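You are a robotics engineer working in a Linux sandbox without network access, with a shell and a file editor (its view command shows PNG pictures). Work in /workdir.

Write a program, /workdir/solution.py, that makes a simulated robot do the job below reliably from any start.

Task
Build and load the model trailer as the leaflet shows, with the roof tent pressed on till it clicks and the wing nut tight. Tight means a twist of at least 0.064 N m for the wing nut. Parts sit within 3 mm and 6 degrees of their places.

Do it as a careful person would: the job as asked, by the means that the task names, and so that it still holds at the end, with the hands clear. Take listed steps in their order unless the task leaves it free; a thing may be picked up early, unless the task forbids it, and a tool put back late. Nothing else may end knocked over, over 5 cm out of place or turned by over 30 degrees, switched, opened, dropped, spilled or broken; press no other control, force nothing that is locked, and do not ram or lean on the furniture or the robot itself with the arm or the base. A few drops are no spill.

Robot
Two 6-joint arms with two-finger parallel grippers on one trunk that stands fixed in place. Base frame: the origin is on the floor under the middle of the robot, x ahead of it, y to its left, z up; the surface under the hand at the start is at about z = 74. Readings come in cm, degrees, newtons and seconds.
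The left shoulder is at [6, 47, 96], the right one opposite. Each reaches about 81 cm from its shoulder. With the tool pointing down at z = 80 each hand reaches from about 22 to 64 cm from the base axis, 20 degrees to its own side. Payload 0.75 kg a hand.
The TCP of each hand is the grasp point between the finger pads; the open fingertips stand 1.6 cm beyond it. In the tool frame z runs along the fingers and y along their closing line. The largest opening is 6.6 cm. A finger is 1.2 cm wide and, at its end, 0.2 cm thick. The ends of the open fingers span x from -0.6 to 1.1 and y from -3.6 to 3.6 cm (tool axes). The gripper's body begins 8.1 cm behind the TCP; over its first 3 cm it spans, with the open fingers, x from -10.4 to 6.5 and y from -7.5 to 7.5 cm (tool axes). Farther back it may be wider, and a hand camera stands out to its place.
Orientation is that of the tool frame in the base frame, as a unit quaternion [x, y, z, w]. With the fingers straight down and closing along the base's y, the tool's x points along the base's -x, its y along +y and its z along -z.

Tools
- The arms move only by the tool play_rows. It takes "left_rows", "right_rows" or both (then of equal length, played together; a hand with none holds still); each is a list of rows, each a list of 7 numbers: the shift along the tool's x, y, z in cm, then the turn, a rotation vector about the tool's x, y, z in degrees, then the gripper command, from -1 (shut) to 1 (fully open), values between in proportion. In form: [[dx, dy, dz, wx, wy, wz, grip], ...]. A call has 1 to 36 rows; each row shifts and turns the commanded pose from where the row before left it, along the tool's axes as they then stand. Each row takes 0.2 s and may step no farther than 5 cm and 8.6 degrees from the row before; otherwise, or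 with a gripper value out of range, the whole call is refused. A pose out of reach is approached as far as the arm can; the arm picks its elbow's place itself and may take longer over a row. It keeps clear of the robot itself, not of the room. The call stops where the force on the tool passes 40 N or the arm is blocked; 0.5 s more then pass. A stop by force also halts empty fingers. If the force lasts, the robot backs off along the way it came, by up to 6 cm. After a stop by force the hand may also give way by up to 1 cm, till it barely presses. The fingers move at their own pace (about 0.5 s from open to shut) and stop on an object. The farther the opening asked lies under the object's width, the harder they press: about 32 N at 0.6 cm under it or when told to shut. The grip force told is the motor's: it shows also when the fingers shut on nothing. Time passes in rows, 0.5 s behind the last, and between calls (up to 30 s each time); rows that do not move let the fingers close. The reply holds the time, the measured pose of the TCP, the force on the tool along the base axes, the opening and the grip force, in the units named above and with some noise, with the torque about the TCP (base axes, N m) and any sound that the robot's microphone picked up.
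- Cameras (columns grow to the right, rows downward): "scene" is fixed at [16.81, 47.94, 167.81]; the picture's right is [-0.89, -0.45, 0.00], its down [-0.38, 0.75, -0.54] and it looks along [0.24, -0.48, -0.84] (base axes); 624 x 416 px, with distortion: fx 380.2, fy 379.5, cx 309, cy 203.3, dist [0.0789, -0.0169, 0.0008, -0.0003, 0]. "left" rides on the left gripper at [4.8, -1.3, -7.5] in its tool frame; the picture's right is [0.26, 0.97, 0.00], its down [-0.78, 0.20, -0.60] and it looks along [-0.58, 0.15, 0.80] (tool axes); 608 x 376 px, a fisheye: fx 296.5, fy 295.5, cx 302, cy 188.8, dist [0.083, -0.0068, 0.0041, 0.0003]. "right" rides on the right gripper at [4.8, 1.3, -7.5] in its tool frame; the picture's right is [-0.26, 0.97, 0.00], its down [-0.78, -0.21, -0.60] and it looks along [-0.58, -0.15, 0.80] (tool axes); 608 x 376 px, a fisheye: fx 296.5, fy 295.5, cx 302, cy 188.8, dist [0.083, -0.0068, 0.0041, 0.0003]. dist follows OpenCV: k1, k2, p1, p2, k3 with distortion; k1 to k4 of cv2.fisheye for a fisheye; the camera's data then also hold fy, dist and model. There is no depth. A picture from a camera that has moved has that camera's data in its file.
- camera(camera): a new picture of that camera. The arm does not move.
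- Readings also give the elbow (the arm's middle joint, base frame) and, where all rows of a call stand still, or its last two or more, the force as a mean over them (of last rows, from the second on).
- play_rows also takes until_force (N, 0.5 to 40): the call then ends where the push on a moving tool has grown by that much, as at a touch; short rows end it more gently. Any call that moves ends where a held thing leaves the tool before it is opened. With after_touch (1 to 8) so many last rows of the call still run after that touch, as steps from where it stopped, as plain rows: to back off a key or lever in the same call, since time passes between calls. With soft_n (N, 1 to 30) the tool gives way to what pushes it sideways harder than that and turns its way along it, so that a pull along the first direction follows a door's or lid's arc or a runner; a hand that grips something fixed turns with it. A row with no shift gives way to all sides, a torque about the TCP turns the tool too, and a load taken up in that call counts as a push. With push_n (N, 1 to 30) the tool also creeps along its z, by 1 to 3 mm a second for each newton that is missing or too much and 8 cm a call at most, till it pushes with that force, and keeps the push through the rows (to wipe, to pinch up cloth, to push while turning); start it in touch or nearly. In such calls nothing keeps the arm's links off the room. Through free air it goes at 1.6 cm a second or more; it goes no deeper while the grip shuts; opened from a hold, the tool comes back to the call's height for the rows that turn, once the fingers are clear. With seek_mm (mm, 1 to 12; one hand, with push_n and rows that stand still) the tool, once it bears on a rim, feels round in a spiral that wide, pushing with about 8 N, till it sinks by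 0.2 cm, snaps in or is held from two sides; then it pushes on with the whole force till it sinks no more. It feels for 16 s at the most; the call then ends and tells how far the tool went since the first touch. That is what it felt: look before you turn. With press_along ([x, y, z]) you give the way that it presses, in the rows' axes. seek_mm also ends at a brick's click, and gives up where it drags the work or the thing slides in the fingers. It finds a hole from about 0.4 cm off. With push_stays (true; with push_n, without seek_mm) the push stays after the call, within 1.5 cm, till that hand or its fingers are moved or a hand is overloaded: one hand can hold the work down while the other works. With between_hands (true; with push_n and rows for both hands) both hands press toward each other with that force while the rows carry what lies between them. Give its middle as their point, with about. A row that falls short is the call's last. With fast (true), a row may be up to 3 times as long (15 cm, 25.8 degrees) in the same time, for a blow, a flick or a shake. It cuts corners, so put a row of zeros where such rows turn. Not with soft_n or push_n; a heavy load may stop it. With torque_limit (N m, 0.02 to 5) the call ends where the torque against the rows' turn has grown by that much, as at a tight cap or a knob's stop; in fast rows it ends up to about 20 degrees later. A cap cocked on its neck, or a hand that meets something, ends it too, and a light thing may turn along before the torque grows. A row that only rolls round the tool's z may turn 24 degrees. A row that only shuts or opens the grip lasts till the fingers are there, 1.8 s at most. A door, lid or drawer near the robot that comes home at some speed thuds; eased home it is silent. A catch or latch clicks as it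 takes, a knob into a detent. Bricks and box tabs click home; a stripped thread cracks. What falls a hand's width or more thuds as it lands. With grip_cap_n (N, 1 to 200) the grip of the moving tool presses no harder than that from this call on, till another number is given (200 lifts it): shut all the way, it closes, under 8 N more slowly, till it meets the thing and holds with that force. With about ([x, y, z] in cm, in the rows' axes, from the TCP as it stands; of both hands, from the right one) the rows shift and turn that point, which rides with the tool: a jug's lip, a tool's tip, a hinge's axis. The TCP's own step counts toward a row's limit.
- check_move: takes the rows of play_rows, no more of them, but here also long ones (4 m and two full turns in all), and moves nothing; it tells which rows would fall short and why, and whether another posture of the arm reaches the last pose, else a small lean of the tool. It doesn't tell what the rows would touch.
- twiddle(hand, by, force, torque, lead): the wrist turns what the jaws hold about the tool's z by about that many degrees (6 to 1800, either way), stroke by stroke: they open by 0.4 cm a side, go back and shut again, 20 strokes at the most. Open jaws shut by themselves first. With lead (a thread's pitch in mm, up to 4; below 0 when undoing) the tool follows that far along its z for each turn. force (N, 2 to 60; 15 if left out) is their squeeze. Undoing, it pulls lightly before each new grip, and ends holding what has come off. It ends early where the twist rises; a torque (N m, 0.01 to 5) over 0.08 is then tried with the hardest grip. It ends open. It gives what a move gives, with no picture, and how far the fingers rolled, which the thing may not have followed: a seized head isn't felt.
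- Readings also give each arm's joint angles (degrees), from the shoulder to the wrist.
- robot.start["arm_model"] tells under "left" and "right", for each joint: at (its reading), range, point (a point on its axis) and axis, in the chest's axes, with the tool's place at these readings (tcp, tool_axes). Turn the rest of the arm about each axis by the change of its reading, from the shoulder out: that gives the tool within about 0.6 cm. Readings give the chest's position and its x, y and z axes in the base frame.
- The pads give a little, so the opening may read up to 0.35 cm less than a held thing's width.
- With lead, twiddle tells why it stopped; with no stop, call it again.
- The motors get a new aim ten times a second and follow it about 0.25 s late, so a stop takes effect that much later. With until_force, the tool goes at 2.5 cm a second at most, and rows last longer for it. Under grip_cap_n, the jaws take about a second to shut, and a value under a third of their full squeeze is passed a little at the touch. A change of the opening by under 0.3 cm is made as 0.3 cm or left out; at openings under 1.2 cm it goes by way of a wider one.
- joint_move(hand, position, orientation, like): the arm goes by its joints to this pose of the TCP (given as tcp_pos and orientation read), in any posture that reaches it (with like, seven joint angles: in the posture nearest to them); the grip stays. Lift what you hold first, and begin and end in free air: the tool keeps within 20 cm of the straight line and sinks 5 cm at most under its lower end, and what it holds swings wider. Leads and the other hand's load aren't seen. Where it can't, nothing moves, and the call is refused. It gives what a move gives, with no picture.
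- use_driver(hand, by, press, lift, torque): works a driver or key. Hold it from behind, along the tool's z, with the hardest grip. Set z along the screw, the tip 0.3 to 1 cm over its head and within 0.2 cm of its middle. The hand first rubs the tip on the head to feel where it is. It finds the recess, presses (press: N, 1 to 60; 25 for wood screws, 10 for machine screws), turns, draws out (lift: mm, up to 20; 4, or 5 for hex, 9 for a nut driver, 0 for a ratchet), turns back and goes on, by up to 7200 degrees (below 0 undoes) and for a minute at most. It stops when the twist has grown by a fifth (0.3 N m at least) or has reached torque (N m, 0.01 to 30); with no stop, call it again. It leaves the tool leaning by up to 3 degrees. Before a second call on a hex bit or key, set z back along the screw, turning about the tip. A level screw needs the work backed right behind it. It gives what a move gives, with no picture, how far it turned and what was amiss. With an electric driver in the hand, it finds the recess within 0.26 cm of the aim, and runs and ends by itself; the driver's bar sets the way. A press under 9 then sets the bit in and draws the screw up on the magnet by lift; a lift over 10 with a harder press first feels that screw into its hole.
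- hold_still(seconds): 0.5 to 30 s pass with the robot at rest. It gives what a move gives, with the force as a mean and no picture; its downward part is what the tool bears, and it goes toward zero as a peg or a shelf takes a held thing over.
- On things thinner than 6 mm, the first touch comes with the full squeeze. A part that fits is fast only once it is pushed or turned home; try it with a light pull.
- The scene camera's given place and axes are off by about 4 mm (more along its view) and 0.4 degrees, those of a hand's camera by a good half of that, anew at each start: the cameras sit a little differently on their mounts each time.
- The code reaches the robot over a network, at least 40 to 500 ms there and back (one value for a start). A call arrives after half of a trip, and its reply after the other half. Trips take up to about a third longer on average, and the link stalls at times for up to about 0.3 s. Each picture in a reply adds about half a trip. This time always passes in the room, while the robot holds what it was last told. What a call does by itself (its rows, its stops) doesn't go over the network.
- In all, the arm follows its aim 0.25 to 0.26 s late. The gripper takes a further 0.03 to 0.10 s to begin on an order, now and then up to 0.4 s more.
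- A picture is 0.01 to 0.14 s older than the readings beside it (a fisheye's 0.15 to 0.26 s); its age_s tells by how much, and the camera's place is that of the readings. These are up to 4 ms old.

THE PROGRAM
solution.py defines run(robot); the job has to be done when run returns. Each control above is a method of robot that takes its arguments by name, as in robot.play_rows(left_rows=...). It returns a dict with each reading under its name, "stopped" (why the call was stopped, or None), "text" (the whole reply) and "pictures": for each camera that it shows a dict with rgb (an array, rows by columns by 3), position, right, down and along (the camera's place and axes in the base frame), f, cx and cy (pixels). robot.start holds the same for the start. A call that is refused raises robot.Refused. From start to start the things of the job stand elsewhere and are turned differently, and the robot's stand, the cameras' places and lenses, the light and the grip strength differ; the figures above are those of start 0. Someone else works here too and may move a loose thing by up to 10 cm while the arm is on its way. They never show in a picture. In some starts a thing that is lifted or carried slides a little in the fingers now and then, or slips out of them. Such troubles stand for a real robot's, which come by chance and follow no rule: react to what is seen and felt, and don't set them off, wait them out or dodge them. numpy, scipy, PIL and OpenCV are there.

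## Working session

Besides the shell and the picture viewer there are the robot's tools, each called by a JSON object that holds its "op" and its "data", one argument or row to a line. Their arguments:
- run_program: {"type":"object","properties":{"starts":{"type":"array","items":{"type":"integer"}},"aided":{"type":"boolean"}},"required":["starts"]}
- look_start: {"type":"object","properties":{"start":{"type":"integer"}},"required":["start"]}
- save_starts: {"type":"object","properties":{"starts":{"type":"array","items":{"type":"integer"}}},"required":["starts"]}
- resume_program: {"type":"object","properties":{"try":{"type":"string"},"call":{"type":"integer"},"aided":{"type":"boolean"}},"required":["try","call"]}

Start 0 reads:
time: 0.0
left_tcp_pos: [32.57, 13.56, 102.16]
left_orientation: [0.001, 1.0, 0.006, -0.005]
left_wrist_force: [-0.6, -0.1, -0.3]
left_torque: [-0.03, -0.03, -0.01]
left_gripper_width: 6.6
left_grip_force: 0.1
left_joint angles: [51.5, 14.1, 0.0, 78.7, 0.1, 88.2, 51.3]
left_elbow: [14.2, 36.8, 123.6]
right_tcp_pos: [33.42, -11.06, 100.11]
right_orientation: [-0.003, 1.0, -0.006, -0.005]
right_wrist_force: [0.4, 0.5, 0.1]
right_torque: [-0.03, 0.0, -0.01]
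right_gripper_width: 6.6
right_grip_force: 0.1
right_joint angles: [52.6, 19.5, 0.0, 74.8, 0.0, 86.7, 52.3]
right_elbow: [15.49, -34.6, 122.29]
chest position: [-0.0, 0.01, 96.01]
chest axes: [[1.0, 0.0, 0.0], [0.0, 1.0, 0.0], [0.0, 0.0, 1.0]]
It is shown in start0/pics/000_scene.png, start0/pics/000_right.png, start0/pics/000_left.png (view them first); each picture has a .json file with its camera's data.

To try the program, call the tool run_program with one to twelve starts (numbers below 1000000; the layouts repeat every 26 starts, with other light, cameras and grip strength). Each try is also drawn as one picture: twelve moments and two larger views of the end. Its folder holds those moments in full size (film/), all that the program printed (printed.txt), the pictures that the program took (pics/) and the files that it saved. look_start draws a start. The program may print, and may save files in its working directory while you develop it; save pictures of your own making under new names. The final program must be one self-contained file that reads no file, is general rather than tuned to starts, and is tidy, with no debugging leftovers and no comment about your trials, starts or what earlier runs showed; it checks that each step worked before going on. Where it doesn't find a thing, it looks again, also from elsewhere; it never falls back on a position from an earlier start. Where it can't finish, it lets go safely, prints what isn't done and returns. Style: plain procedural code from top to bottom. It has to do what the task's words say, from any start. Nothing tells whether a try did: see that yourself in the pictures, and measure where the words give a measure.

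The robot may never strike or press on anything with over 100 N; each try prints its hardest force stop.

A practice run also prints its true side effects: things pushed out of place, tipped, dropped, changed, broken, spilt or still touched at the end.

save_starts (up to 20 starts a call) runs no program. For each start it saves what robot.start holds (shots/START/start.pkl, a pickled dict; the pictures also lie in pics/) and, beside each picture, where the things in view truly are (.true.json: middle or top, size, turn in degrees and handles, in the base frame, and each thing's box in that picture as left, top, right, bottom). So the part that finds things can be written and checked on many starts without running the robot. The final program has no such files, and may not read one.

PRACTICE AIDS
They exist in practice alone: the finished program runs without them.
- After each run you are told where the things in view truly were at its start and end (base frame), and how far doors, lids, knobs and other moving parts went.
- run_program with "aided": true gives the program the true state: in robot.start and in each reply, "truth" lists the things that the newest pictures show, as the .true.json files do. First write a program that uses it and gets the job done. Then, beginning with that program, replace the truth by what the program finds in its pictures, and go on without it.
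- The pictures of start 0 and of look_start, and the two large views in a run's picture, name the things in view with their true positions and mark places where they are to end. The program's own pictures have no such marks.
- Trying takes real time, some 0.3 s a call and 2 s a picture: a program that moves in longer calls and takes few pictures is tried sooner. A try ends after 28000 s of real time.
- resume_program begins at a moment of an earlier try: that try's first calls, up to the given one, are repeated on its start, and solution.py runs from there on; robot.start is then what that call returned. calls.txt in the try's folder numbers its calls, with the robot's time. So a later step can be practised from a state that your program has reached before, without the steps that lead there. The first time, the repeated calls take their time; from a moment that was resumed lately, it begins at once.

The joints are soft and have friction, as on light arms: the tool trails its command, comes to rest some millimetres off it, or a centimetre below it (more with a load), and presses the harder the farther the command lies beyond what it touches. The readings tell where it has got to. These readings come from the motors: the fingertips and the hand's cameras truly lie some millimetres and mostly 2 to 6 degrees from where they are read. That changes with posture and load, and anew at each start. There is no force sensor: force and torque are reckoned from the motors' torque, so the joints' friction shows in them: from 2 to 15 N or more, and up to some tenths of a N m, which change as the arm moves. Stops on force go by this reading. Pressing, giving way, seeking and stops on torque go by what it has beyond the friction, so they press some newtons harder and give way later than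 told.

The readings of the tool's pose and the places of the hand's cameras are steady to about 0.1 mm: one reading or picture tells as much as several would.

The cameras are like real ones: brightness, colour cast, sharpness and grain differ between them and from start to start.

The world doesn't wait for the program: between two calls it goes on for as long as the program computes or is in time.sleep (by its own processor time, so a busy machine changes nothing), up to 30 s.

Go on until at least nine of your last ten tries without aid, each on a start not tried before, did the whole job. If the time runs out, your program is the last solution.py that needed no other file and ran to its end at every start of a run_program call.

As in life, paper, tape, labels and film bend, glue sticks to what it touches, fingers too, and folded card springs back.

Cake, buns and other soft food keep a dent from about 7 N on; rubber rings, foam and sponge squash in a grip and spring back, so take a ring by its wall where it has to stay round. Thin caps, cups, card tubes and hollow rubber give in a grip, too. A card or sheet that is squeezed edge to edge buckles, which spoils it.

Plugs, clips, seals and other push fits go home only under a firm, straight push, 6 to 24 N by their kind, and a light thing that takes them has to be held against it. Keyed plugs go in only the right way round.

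```bash
cd /workdir; ls -laR . | head -50; cat start0/pics/*.json; nproc; free -g; python3 -V; python3 -c "import cv2, numpy, scipy; print(cv2.__version__, numpy.__version__, scipy.__version__)"
```

```text
.:
total 16
drwxr-xr-x  4 agent agent 4096 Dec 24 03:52 .
drwxr-xr-x 22 root  root  4096 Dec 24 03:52 ..
drwxr-xr-x  2 agent agent 4096 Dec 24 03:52 pics
drwxr-xr-x  3 agent agent 4096 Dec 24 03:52 start0

./pics:
total 8
drwxr-xr-x 2 agent agent 4096 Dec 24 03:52 .
drwxr-xr-x 4 agent agent 4096 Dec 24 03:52 ..

./start0:
total 12
drwxr-xr-x 3 agent agent 4096 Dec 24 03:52 .
drwxr-xr-x 4 agent agent 4096 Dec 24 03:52 ..
drwxr-xr-x 2 agent agent 4096 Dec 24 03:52 pics

./start0/pics:
total 1064
drwxr-xr-x 2 agent agent   4096 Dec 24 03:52 .
drwxr-xr-x 3 agent agent   4096 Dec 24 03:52 ..
-rw-r--r-- 1 agent agent    270 Jan  1  1970 000_left.json
-rw-r--r-- 1 agent agent 304551 Jan  1  1970 000_left.png
-rw-r--r-- 1 agent agent    272 Jan  1  1970 000_right.json
-rw-r--r-- 1 agent agent 328553 Jan  1  1970 000_right.png
-rw-r--r-- 1 agent agent    273 Jan  1  1970 000_scene.json
-rw-r--r-- 1 agent agent 427777 Jan  1  1970 000_scene.png
{"position": [27.93, 12.27, 109.61], "right": [-0.2542, 0.967, 0.0147], "down": [0.7826, 0.1967, 0.5906], "along": [0.5683, 0.1617, -0.8068], "f": 296.5, "cx": 302.0, "cy": 188.8, "fy": 295.5, "dist": [0.083, -0.0068, 0.0041, 0.0003], "model": "fisheye", "age_s": 0.219}{"position": [28.72, -9.68, 107.62], "right": [0.2499, 0.9681, -0.0157], "down": [0.7826, -0.1925, 0.592], "along": [0.5701, -0.1602, -0.8057], "f": 296.5, "cx": 302.0, "cy": 188.8, "fy": 295.5, "dist": [0.083, -0.0068, 0.0041, 0.0003], "model": "fisheye", "age_s": 0.192}{"position": [16.81, 47.94, 167.81], "right": [-0.8927, -0.4506, 0.0], "down": [-0.3795, 0.7518, -0.5393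], "along": [0.243, -0.4814, -0.8421], "f": 380.2, "cx": 309.0, "cy": 203.3, "fy": 379.5, "dist": [0.0789, -0.0169, 0.0008, -0.0003, 0], "model": "radial", "age_s": 0.1}2
               total        used        free      shared  buff/cache   available
Mem:               3           0           3           0           0           3
Swap:              0           0           0
Python 3.13.15
4.12.0 2.3.5 1.16.1
```

View /workdir/start0/pics/000_scene.png

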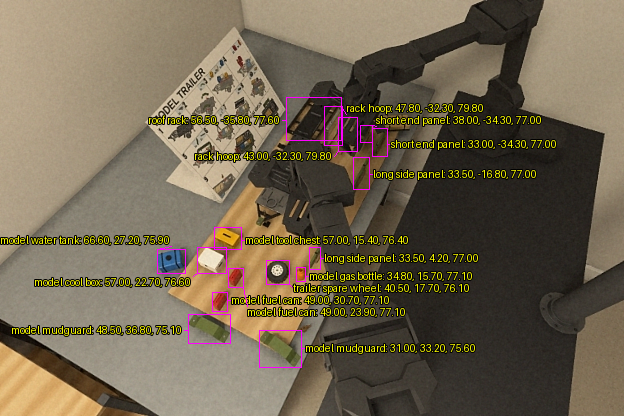

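View /workdir/start0/pics/000_right.png

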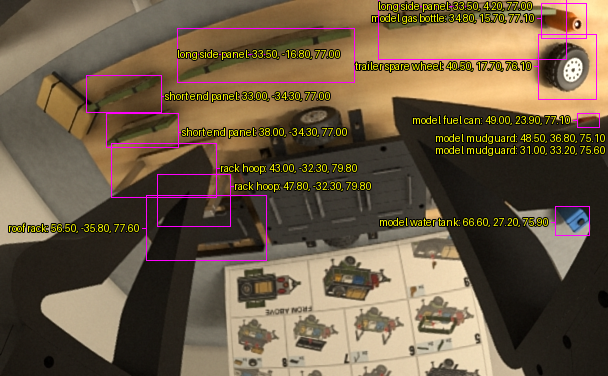

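View /workdir/start0/pics/000_left.png

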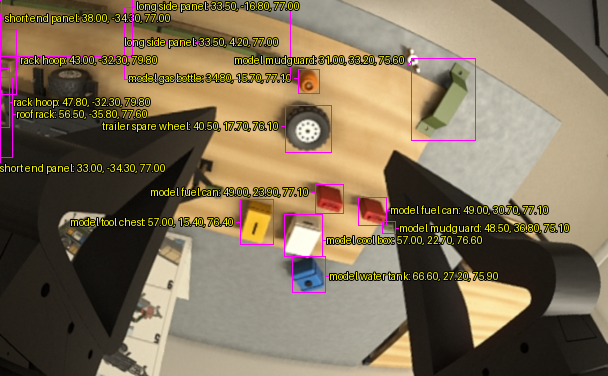

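{"op": "save_starts", "data": {
  "starts": [0,1,2,3,4,5,6,7,8,9,10,11,12]
}}

```text
shots/0: start.pkl, pics/000_scene.true.json, pics/000_right.true.json, pics/000_left.true.json
shots/1: start.pkl, pics/000_scene.true.json, pics/000_right.true.json, pics/000_left.true.json
shots/2: start.pkl, pics/000_scene.true.json, pics/000_right.true.json, pics/000_left.true.json
shots/3: start.pkl, pics/000_scene.true.json, pics/000_right.true.json, pics/000_left.true.json
shots/4: start.pkl, pics/000_scene.true.json, pics/000_right.true.json, pics/000_left.true.json
shots/5: start.pkl, pics/000_scene.true.json, pics/000_right.true.json, pics/000_left.true.json
shots/6: start.pkl, pics/000_scene.true.json, pics/000_right.true.json, pics/000_left.true.json
shots/7: start.pkl, pics/000_scene.true.json, pics/000_right.true.json, pics/000_left.true.json
shots/8: start.pkl, pics/000_scene.true.json, pics/000_right.true.json, pics/000_left.true.json
shots/9: start.pkl, pics/000_scene.true.json, pics/000_right.true.json, pics/000_left.true.json
shots/10: start.pkl, pics/000_scene.true.json, pics/000_right.true.json, pics/000_left.true.json
shots/11: start.pkl, pics/000_scene.true.json, pics/000_right.true.json, pics/000_left.true.json
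shots/12: start.pkl, pics/000_scene.true.json, pics/000_right.true.json, pics/000_left.true.json
```

{"op": "save_starts", "data": {
  "starts": [13,14,15,16,17,18,19,20,21,22,23,24,25]
}}

```text
shots/13: start.pkl, pics/000_scene.true.json, pics/000_right.true.json, pics/000_left.true.json
shots/14: start.pkl, pics/000_scene.true.json, pics/000_right.true.json, pics/000_left.true.json
shots/15: start.pkl, pics/000_scene.true.json, pics/000_right.true.json, pics/000_left.true.json
shots/16: start.pkl, pics/000_scene.true.json, pics/000_right.true.json, pics/000_left.true.json
shots/17: start.pkl, pics/000_scene.true.json, pics/000_right.true.json, pics/000_left.true.json
shots/18: start.pkl, pics/000_scene.true.json, pics/000_right.true.json, pics/000_left.true.json
shots/19: start.pkl, pics/000_scene.true.json, pics/000_right.true.json, pics/000_left.true.json
shots/20: start.pkl, pics/000_scene.true.json, pics/000_right.true.json, pics/000_left.true.json
shots/21: start.pkl, pics/000_scene.true.json, pics/000_right.true.json, pics/000_left.true.json
shots/22: start.pkl, pics/000_scene.true.json, pics/000_right.true.json, pics/000_left.true.json
shots/23: start.pkl, pics/000_scene.true.json, pics/000_right.true.json, pics/000_left.true.json
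shots/24: start.pkl, pics/000_scene.true.json, pics/000_right.true.json, pics/000_left.true.json
shots/25: start.pkl, pics/000_scene.true.json, pics/000_right.true.json, pics/000_left.true.json
```

```bash
cd /workdir; ls -la shots/0 shots/0/pics; cat shots/0/pics/000_scene.true.json; echo; python3 -c "
import pickle
d=pickle.load(open('shots/0/start.pkl','rb'))
for k,v in d.items():
    if k=='pictures':
        for c,p in v.items(): print(c,{a:(b if a!='rgb' else b.shape) for a,b in p.items()})
    else: print(k,':',v)
"
```

```text
shots/0:
total 2120
drwxr-xr-x  3 agent agent    4096 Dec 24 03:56 .
drwxr-xr-x 28 agent agent    4096 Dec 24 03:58 ..
drwxr-xr-x  2 agent agent    4096 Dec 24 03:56 pics
-rw-r--r--  1 agent agent 2155385 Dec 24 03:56 start.pkl

shots/0/pics:
total 1048
drwxr-xr-x 2 agent agent   4096 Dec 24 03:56 .
drwxr-xr-x 3 agent agent   4096 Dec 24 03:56 ..
-rw-r--r-- 1 agent agent    270 Jan  1  1970 000_left.json
-rw-r--r-- 1 agent agent 287604 Jan  1  1970 000_left.png
-rw-r--r-- 1 agent agent   2660 Jan  1  1970 000_left.true.json
-rw-r--r-- 1 agent agent    272 Jan  1  1970 000_right.json
-rw-r--r-- 1 agent agent 317462 Jan  1  1970 000_right.png
-rw-r--r-- 1 agent agent   2582 Jan  1  1970 000_right.true.json
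-rw-r--r-- 1 agent agent    273 Jan  1  1970 000_scene.json
-rw-r--r-- 1 agent agent 427515 Jan  1  1970 000_scene.png
-rw-r--r-- 1 agent agent   2682 Jan  1  1970 000_scene.true.json
{"time_s": 0.0, "things": [{"name": "model water tank", "centre": [66.6, 27.2, 75.9], "size": [4.2, 5.6, 3.9], "yaw": -46.0, "tilt": 0, "foot_top_z": [74.0, 77.9], "box": [157, 249, 185, 273]}, {"name": "model cool box", "centre": [57.0, 22.7, 76.6], "size": [4.1, 5.5, 3.4], "yaw": -90.0, "tilt": 0, "foot_top_z": [74.9, 78.3], "box": [197, 247, 226, 273]}, {"name": "model tool chest", "centre": [57.0, 15.4, 76.4], "size": [3.4, 5.8, 3.1], "yaw": -90.0, "tilt": 0, "foot_top_z": [74.9, 78.0], "box": [214, 227, 241, 249]}, {"name": "model gas bottle", "centre": [34.8, 15.7, 77.1], "size": [2.2, 2.2, 4.4], "yaw": -174.0, "tilt": 0, "foot_top_z": [74.9, 79.3], "box": [296, 267, 305, 281]}, {"name": "model fuel can", "centre": [49.0, 30.7, 77.1], "size": [3.4, 1.6, 4.5], "yaw": -90.0, "tilt": 0, "foot_top_z": [74.9, 79.4], "box": [212, 292, 227, 311]}, {"name": "model mudguard", "centre": [48.5, 36.8, 75.1], "size": [10.2, 2.6, 2.2], "yaw": -179.0, "tilt": 0, "foot_top_z": [74.0, 76.2], "box": [188, 314, 230, 343]}, {"name": "long side panel", "centre": [33.5, 4.2, 77.0], "size": [17.6, 0.6, 3.9], "yaw": -90.0, "tilt": 0, "foot_top_z": [75.1, 79.0], "box": [309, 247, 320, 269]}, {"name": "short end panel", "centre": [38.0, -34.3, 77.0], "size": [10.0, 0.6, 3.9], "yaw": -90.0, "tilt": 0, "foot_top_z": [75.1, 79.0], "box": [360, 125, 372, 142]}, {"name": "rack hoop", "centre": [47.8, -32.3, 79.8], "size": [12.1, 0.9, 9.4], "yaw": -90.0, "tilt": 0, "foot_top_z": [75.1, 84.5], "box": [324, 106, 342, 145]}, {"name": "model fuel can", "centre": [49.0, 23.9, 77.1], "size": [3.4, 1.6, 4.5], "yaw": -90.0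, "tilt": 0, "foot_top_z": [74.9, 79.4], "box": [228, 268, 243, 287]}, {"name": "model mudguard", "centre": [31.0, 33.2, 75.6], "size": [10.2, 2.6, 2.2], "yaw": -7.0, "tilt": 6, "foot_top_z": [74.0, 77.3], "box": [259, 330, 301, 367]}, {"name": "long side panel", "centre": [33.5, -16.8, 77.0], "size": [17.6, 0.6, 3.9], "yaw": -90.0, "tilt": 0, "foot_top_z": [75.1, 79.0], "box": [353, 157, 369, 189]}, {"name": "short end panel", "centre": [33.0, -34.3, 77.0], "size": [10.0, 0.6, 3.9], "yaw": -90.0, "tilt": 0, "foot_top_z": [75.1, 79.0], "box": [372, 128, 387, 156]}, {"name": "rack hoop", "centre": [43.0, -32.3, 79.8], "size": [12.1, 0.9, 9.4], "yaw": -90.0, "tilt": 0, "foot_top_z": [75.1, 84.5], "box": [338, 117, 357, 151]}, {"name": "roof rack", "centre": [56.5, -35.8, 77.6], "size": [20.2, 10.6, 3.5], "yaw": -90.0, "tilt": 0, "foot_top_z": [75.9, 79.4], "box": [286, 97, 341, 140]}, {"name": "trailer spare wheel", "centre": [40.5, 17.7, 76.1], "size": [5.7, 5.7, 2.4], "yaw": -90.0, "tilt": 0, "foot_top_z": [74.9, 77.3], "box": [266, 260, 289, 284]}]}
stopped : None
text : time: 0.0
left_tcp_pos: [32.57, 13.56, 102.16]
left_orientation: [0.001, 1.0, 0.006, -0.005]
left_wrist_force: [-0.6, -0.1, -0.3]
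left_torque: [-0.03, -0.03, -0.01]
left_gripper_width: 6.6
left_grip_force: 0.1
left_joint angles: [51.5, 14.1, 0.0, 78.7, 0.1, 88.2, 51.3]
left_elbow: [14.2, 36.8, 123.6]
right_tcp_pos: [33.42, -11.06, 100.11]
right_orientation: [-0.003, 1.0, -0.006, -0.005]
right_wrist_force: [0.4, 0.5, 0.1]
right_torque: [-0.03, 0.0, -0.01]
right_gripper_width: 6.6
right_grip_force: 0.1
right_joint angles: [52.6, 19.5, 0.0, 74.8, 0.0, 86.7, 52.3]
right_elbow: [15.49, -34.6, 122.29]
chest position: [-0.0, 0.01, 96.01]
chest axes: [[1.0, 0.0, 0.0], [0.0, 1.0, 0.0], [0.0, 0.0, 1.0]]
time : 0.0
left_tcp_pos : [32.57, 13.56, 102.16]
left_orientation : [0.001, 1.0, 0.006, -0.005]
left_wrist_force : [-0.6, -0.1, -0.3]
left_torque : [-0.03, -0.03, -0.01]
left_gripper_width : 6.6
left_grip_force : 0.1
left_joint angles : [51.5, 14.1, 0.0, 78.7, 0.1, 88.2, 51.3]
left_elbow : [14.2, 36.8, 123.6]
right_tcp_pos : [33.42, -11.06, 100.11]
right_orientation : [-0.003, 1.0, -0.006, -0.005]
right_wrist_force : [0.4, 0.5, 0.1]
right_torque : [-0.03, 0.0, -0.01]
right_gripper_width : 6.6
right_grip_force : 0.1
right_joint angles : [52.6, 19.5, 0.0, 74.8, 0.0, 86.7, 52.3]
right_elbow : [15.49, -34.6, 122.29]
chest position : [-0.0, 0.01, 96.01]
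chest axes : [[1.0, 0.0, 0.0], [0.0, 1.0, 0.0], [0.0, 0.0, 1.0]]
scene {'position': array([ 16.81,  47.94, 167.81]), 'right': array([-0.8927, -0.4506,  0.    ]), 'down': array([-0.3795,  0.7518, -0.5393]), 'along': array([ 0.243 , -0.4814, -0.8421]), 'f': 380.2, 'cx': 309.0, 'cy': 203.3, 'fy': 379.5, 'dist': array([ 0.0789, -0.0169,  0.0008, -0.0003,  0.    ]), 'model': 'radial', 'age_s': 0.1, 'rgb': (416, 624, 3)}
right {'position': array([ 28.72,  -9.68, 107.62]), 'right': array([ 0.2499,  0.9681, -0.0157]), 'down': array([ 0.7826, -0.1925,  0.592 ]), 'along': array([ 0.5701, -0.1602, -0.8057]), 'f': 296.5, 'cx': 302.0, 'cy': 188.8, 'fy': 295.5, 'dist': array([ 0.083 , -0.0068,  0.0041,  0.0003]), 'model': 'fisheye', 'age_s': 0.192, 'rgb': (376, 608, 3)}
left {'position': array([ 27.93,  12.27, 109.61]), 'right': array([-0.2542,  0.967 ,  0.0147]), 'down': array([0.7826, 0.1967, 0.5906]), 'along': array([ 0.5683,  0.1617, -0.8068]), 'f': 296.5, 'cx': 302.0, 'cy': 188.8, 'fy': 295.5, 'dist': array([ 0.083 , -0.0068,  0.0041,  0.0003]), 'model': 'fisheye', 'age_s': 0.219, 'rgb': (376, 608, 3)}
arm_model : {'left': {'at': [51.49, 14.13, 0.0, 78.72, 0.07, 88.15, 51.29], 'range': [[-175.0, 175.0], [-104.0, 70.0], [0.0, 0.0], [2.0, 178.0], [-175.0, 175.0], [-105.0, 126.0], [-175.0, 175.0]], 'point': [[6.0, 47.0, -4.8], [6.0, 47.0, 0.0], [6.0, 47.0, 0.0], [14.16, 36.75, 27.64], [26.59, 21.12, 26.64], [32.81, 13.3, 26.15], [32.69, 13.44, 15.67]], 'axis': [[0.0, 0.0, -1.0], [0.7825, 0.6227, 0.0], [0.0, 0.0, 0.0], [0.7825, 0.6227, 0.0], [-0.6219, 0.7815, 0.0497], [0.7825, 0.6227, -0.0013], [0.0119, -0.0129, 0.9998]], 'slides': [False, False, False, False, False, False, False], 'tcp': [32.58, 13.56, 6.17], 'tool_axes': [[-0.9999, 0.0025, 0.0112], [0.0027, 0.9999, 0.0129], [-0.0111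, 0.0129, -0.9999]]}, 'right': {'at': [52.64, 19.47, 0.0, 74.78, 0.05, 86.7, 52.29], 'range': [[-175.0, 175.0], [-104.0, 70.0], [0.0, 0.0], [2.0, 178.0], [-175.0, 175.0], [-105.0, 126.0], [-175.0, 175.0]], 'point': [[6.0, -47.0, -4.81], [6.0, -47.0, 0.0], [6.0, -47.0, 0.0], [15.48, -34.59, 26.3], [27.58, -18.74, 24.82], [33.63, -10.81, 24.07], [33.52, -10.94, 13.6]], 'axis': [[0.0, 0.0, 1.0], [-0.7948, 0.6068, 0.0], [0.0, 0.0, 0.0], [-0.7948, 0.6068, 0.0], [0.6052, 0.7926, -0.0742], [-0.7948, 0.6069, 0.0008], [-0.0108, -0.0128, -0.9999]], 'slides': [False, False, False, False, False, False, False], 'tcp': [33.42, -11.06, 4.1], 'tool_axes': [[-0.9999, -0.0051, 0.0101], [-0.0052, 0.9999, -0.0127], [-0.01, -0.0128, -0.9999]]}}
```

{"op": "look_start", "data": {
  "start": 1
}}

```text
time: 0.0
left_tcp_pos: [29.24, 19.94, 112.0]
left_orientation: [0.001, 1.0, 0.004, -0.004]
left_wrist_force: [0.5, 0.1, -1.1]
left_torque: [0.0, 0.02, 0.02]
left_gripper_width: 6.6
left_grip_force: 0.2
left_joint angles: [49.3, 1.2, 0.0, 77.1, 0.1, 102.5, 49.1]
left_elbow: [10.32, 42.0, 125.91]
right_tcp_pos: [33.34, -11.43, 103.72]
right_orientation: [-0.002, 1.0, -0.007, -0.004]
right_wrist_force: [0.1, 0.3, -0.3]
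right_torque: [0.0, -0.02, 0.0]
right_gripper_width: 6.6
right_grip_force: 0.1
right_joint angles: [52.5, 18.6, 0.0, 69.2, 0.0, 93.1, 52.3]
right_elbow: [15.29, -34.88, 122.5]
chest position: [0.02, -0.01, 95.99]
chest axes: [[1.0, 0.0, 0.0], [0.0, 1.0, 0.0], [0.0, 0.0, 1.0]]
pictures: runs/003_start1/pics/000_scene.png, runs/003_start1/pics/000_right.png, runs/003_start1/pics/000_left.png
```

View /workdir/runs/003_start1/pics/000_scene.png

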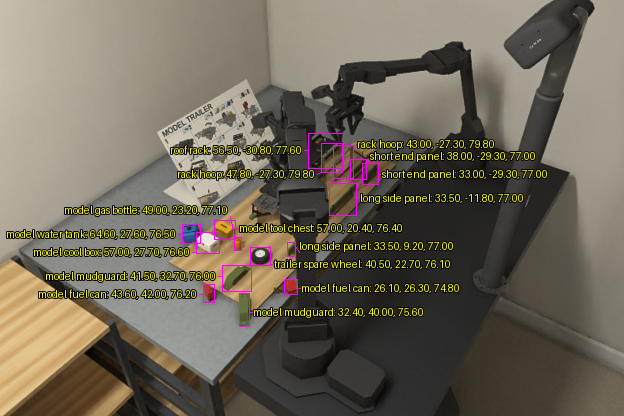

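```bash
cd /workdir; mkdir -p v; python3 -c "
import cv2, numpy as np
for c in ['scene','left','right']:
    im=cv2.imread(f'shots/0/pics/000_{c}.png')
    cv2.imwrite(f'v/s0_{c}.png',cv2.resize(im,None,fx=2.5,fy=2.5,interpolation=cv2.INTER_CUBIC))
"; ls runs runs/*
```

```text
runs:
003_start1

runs/003_start1:
pics
```

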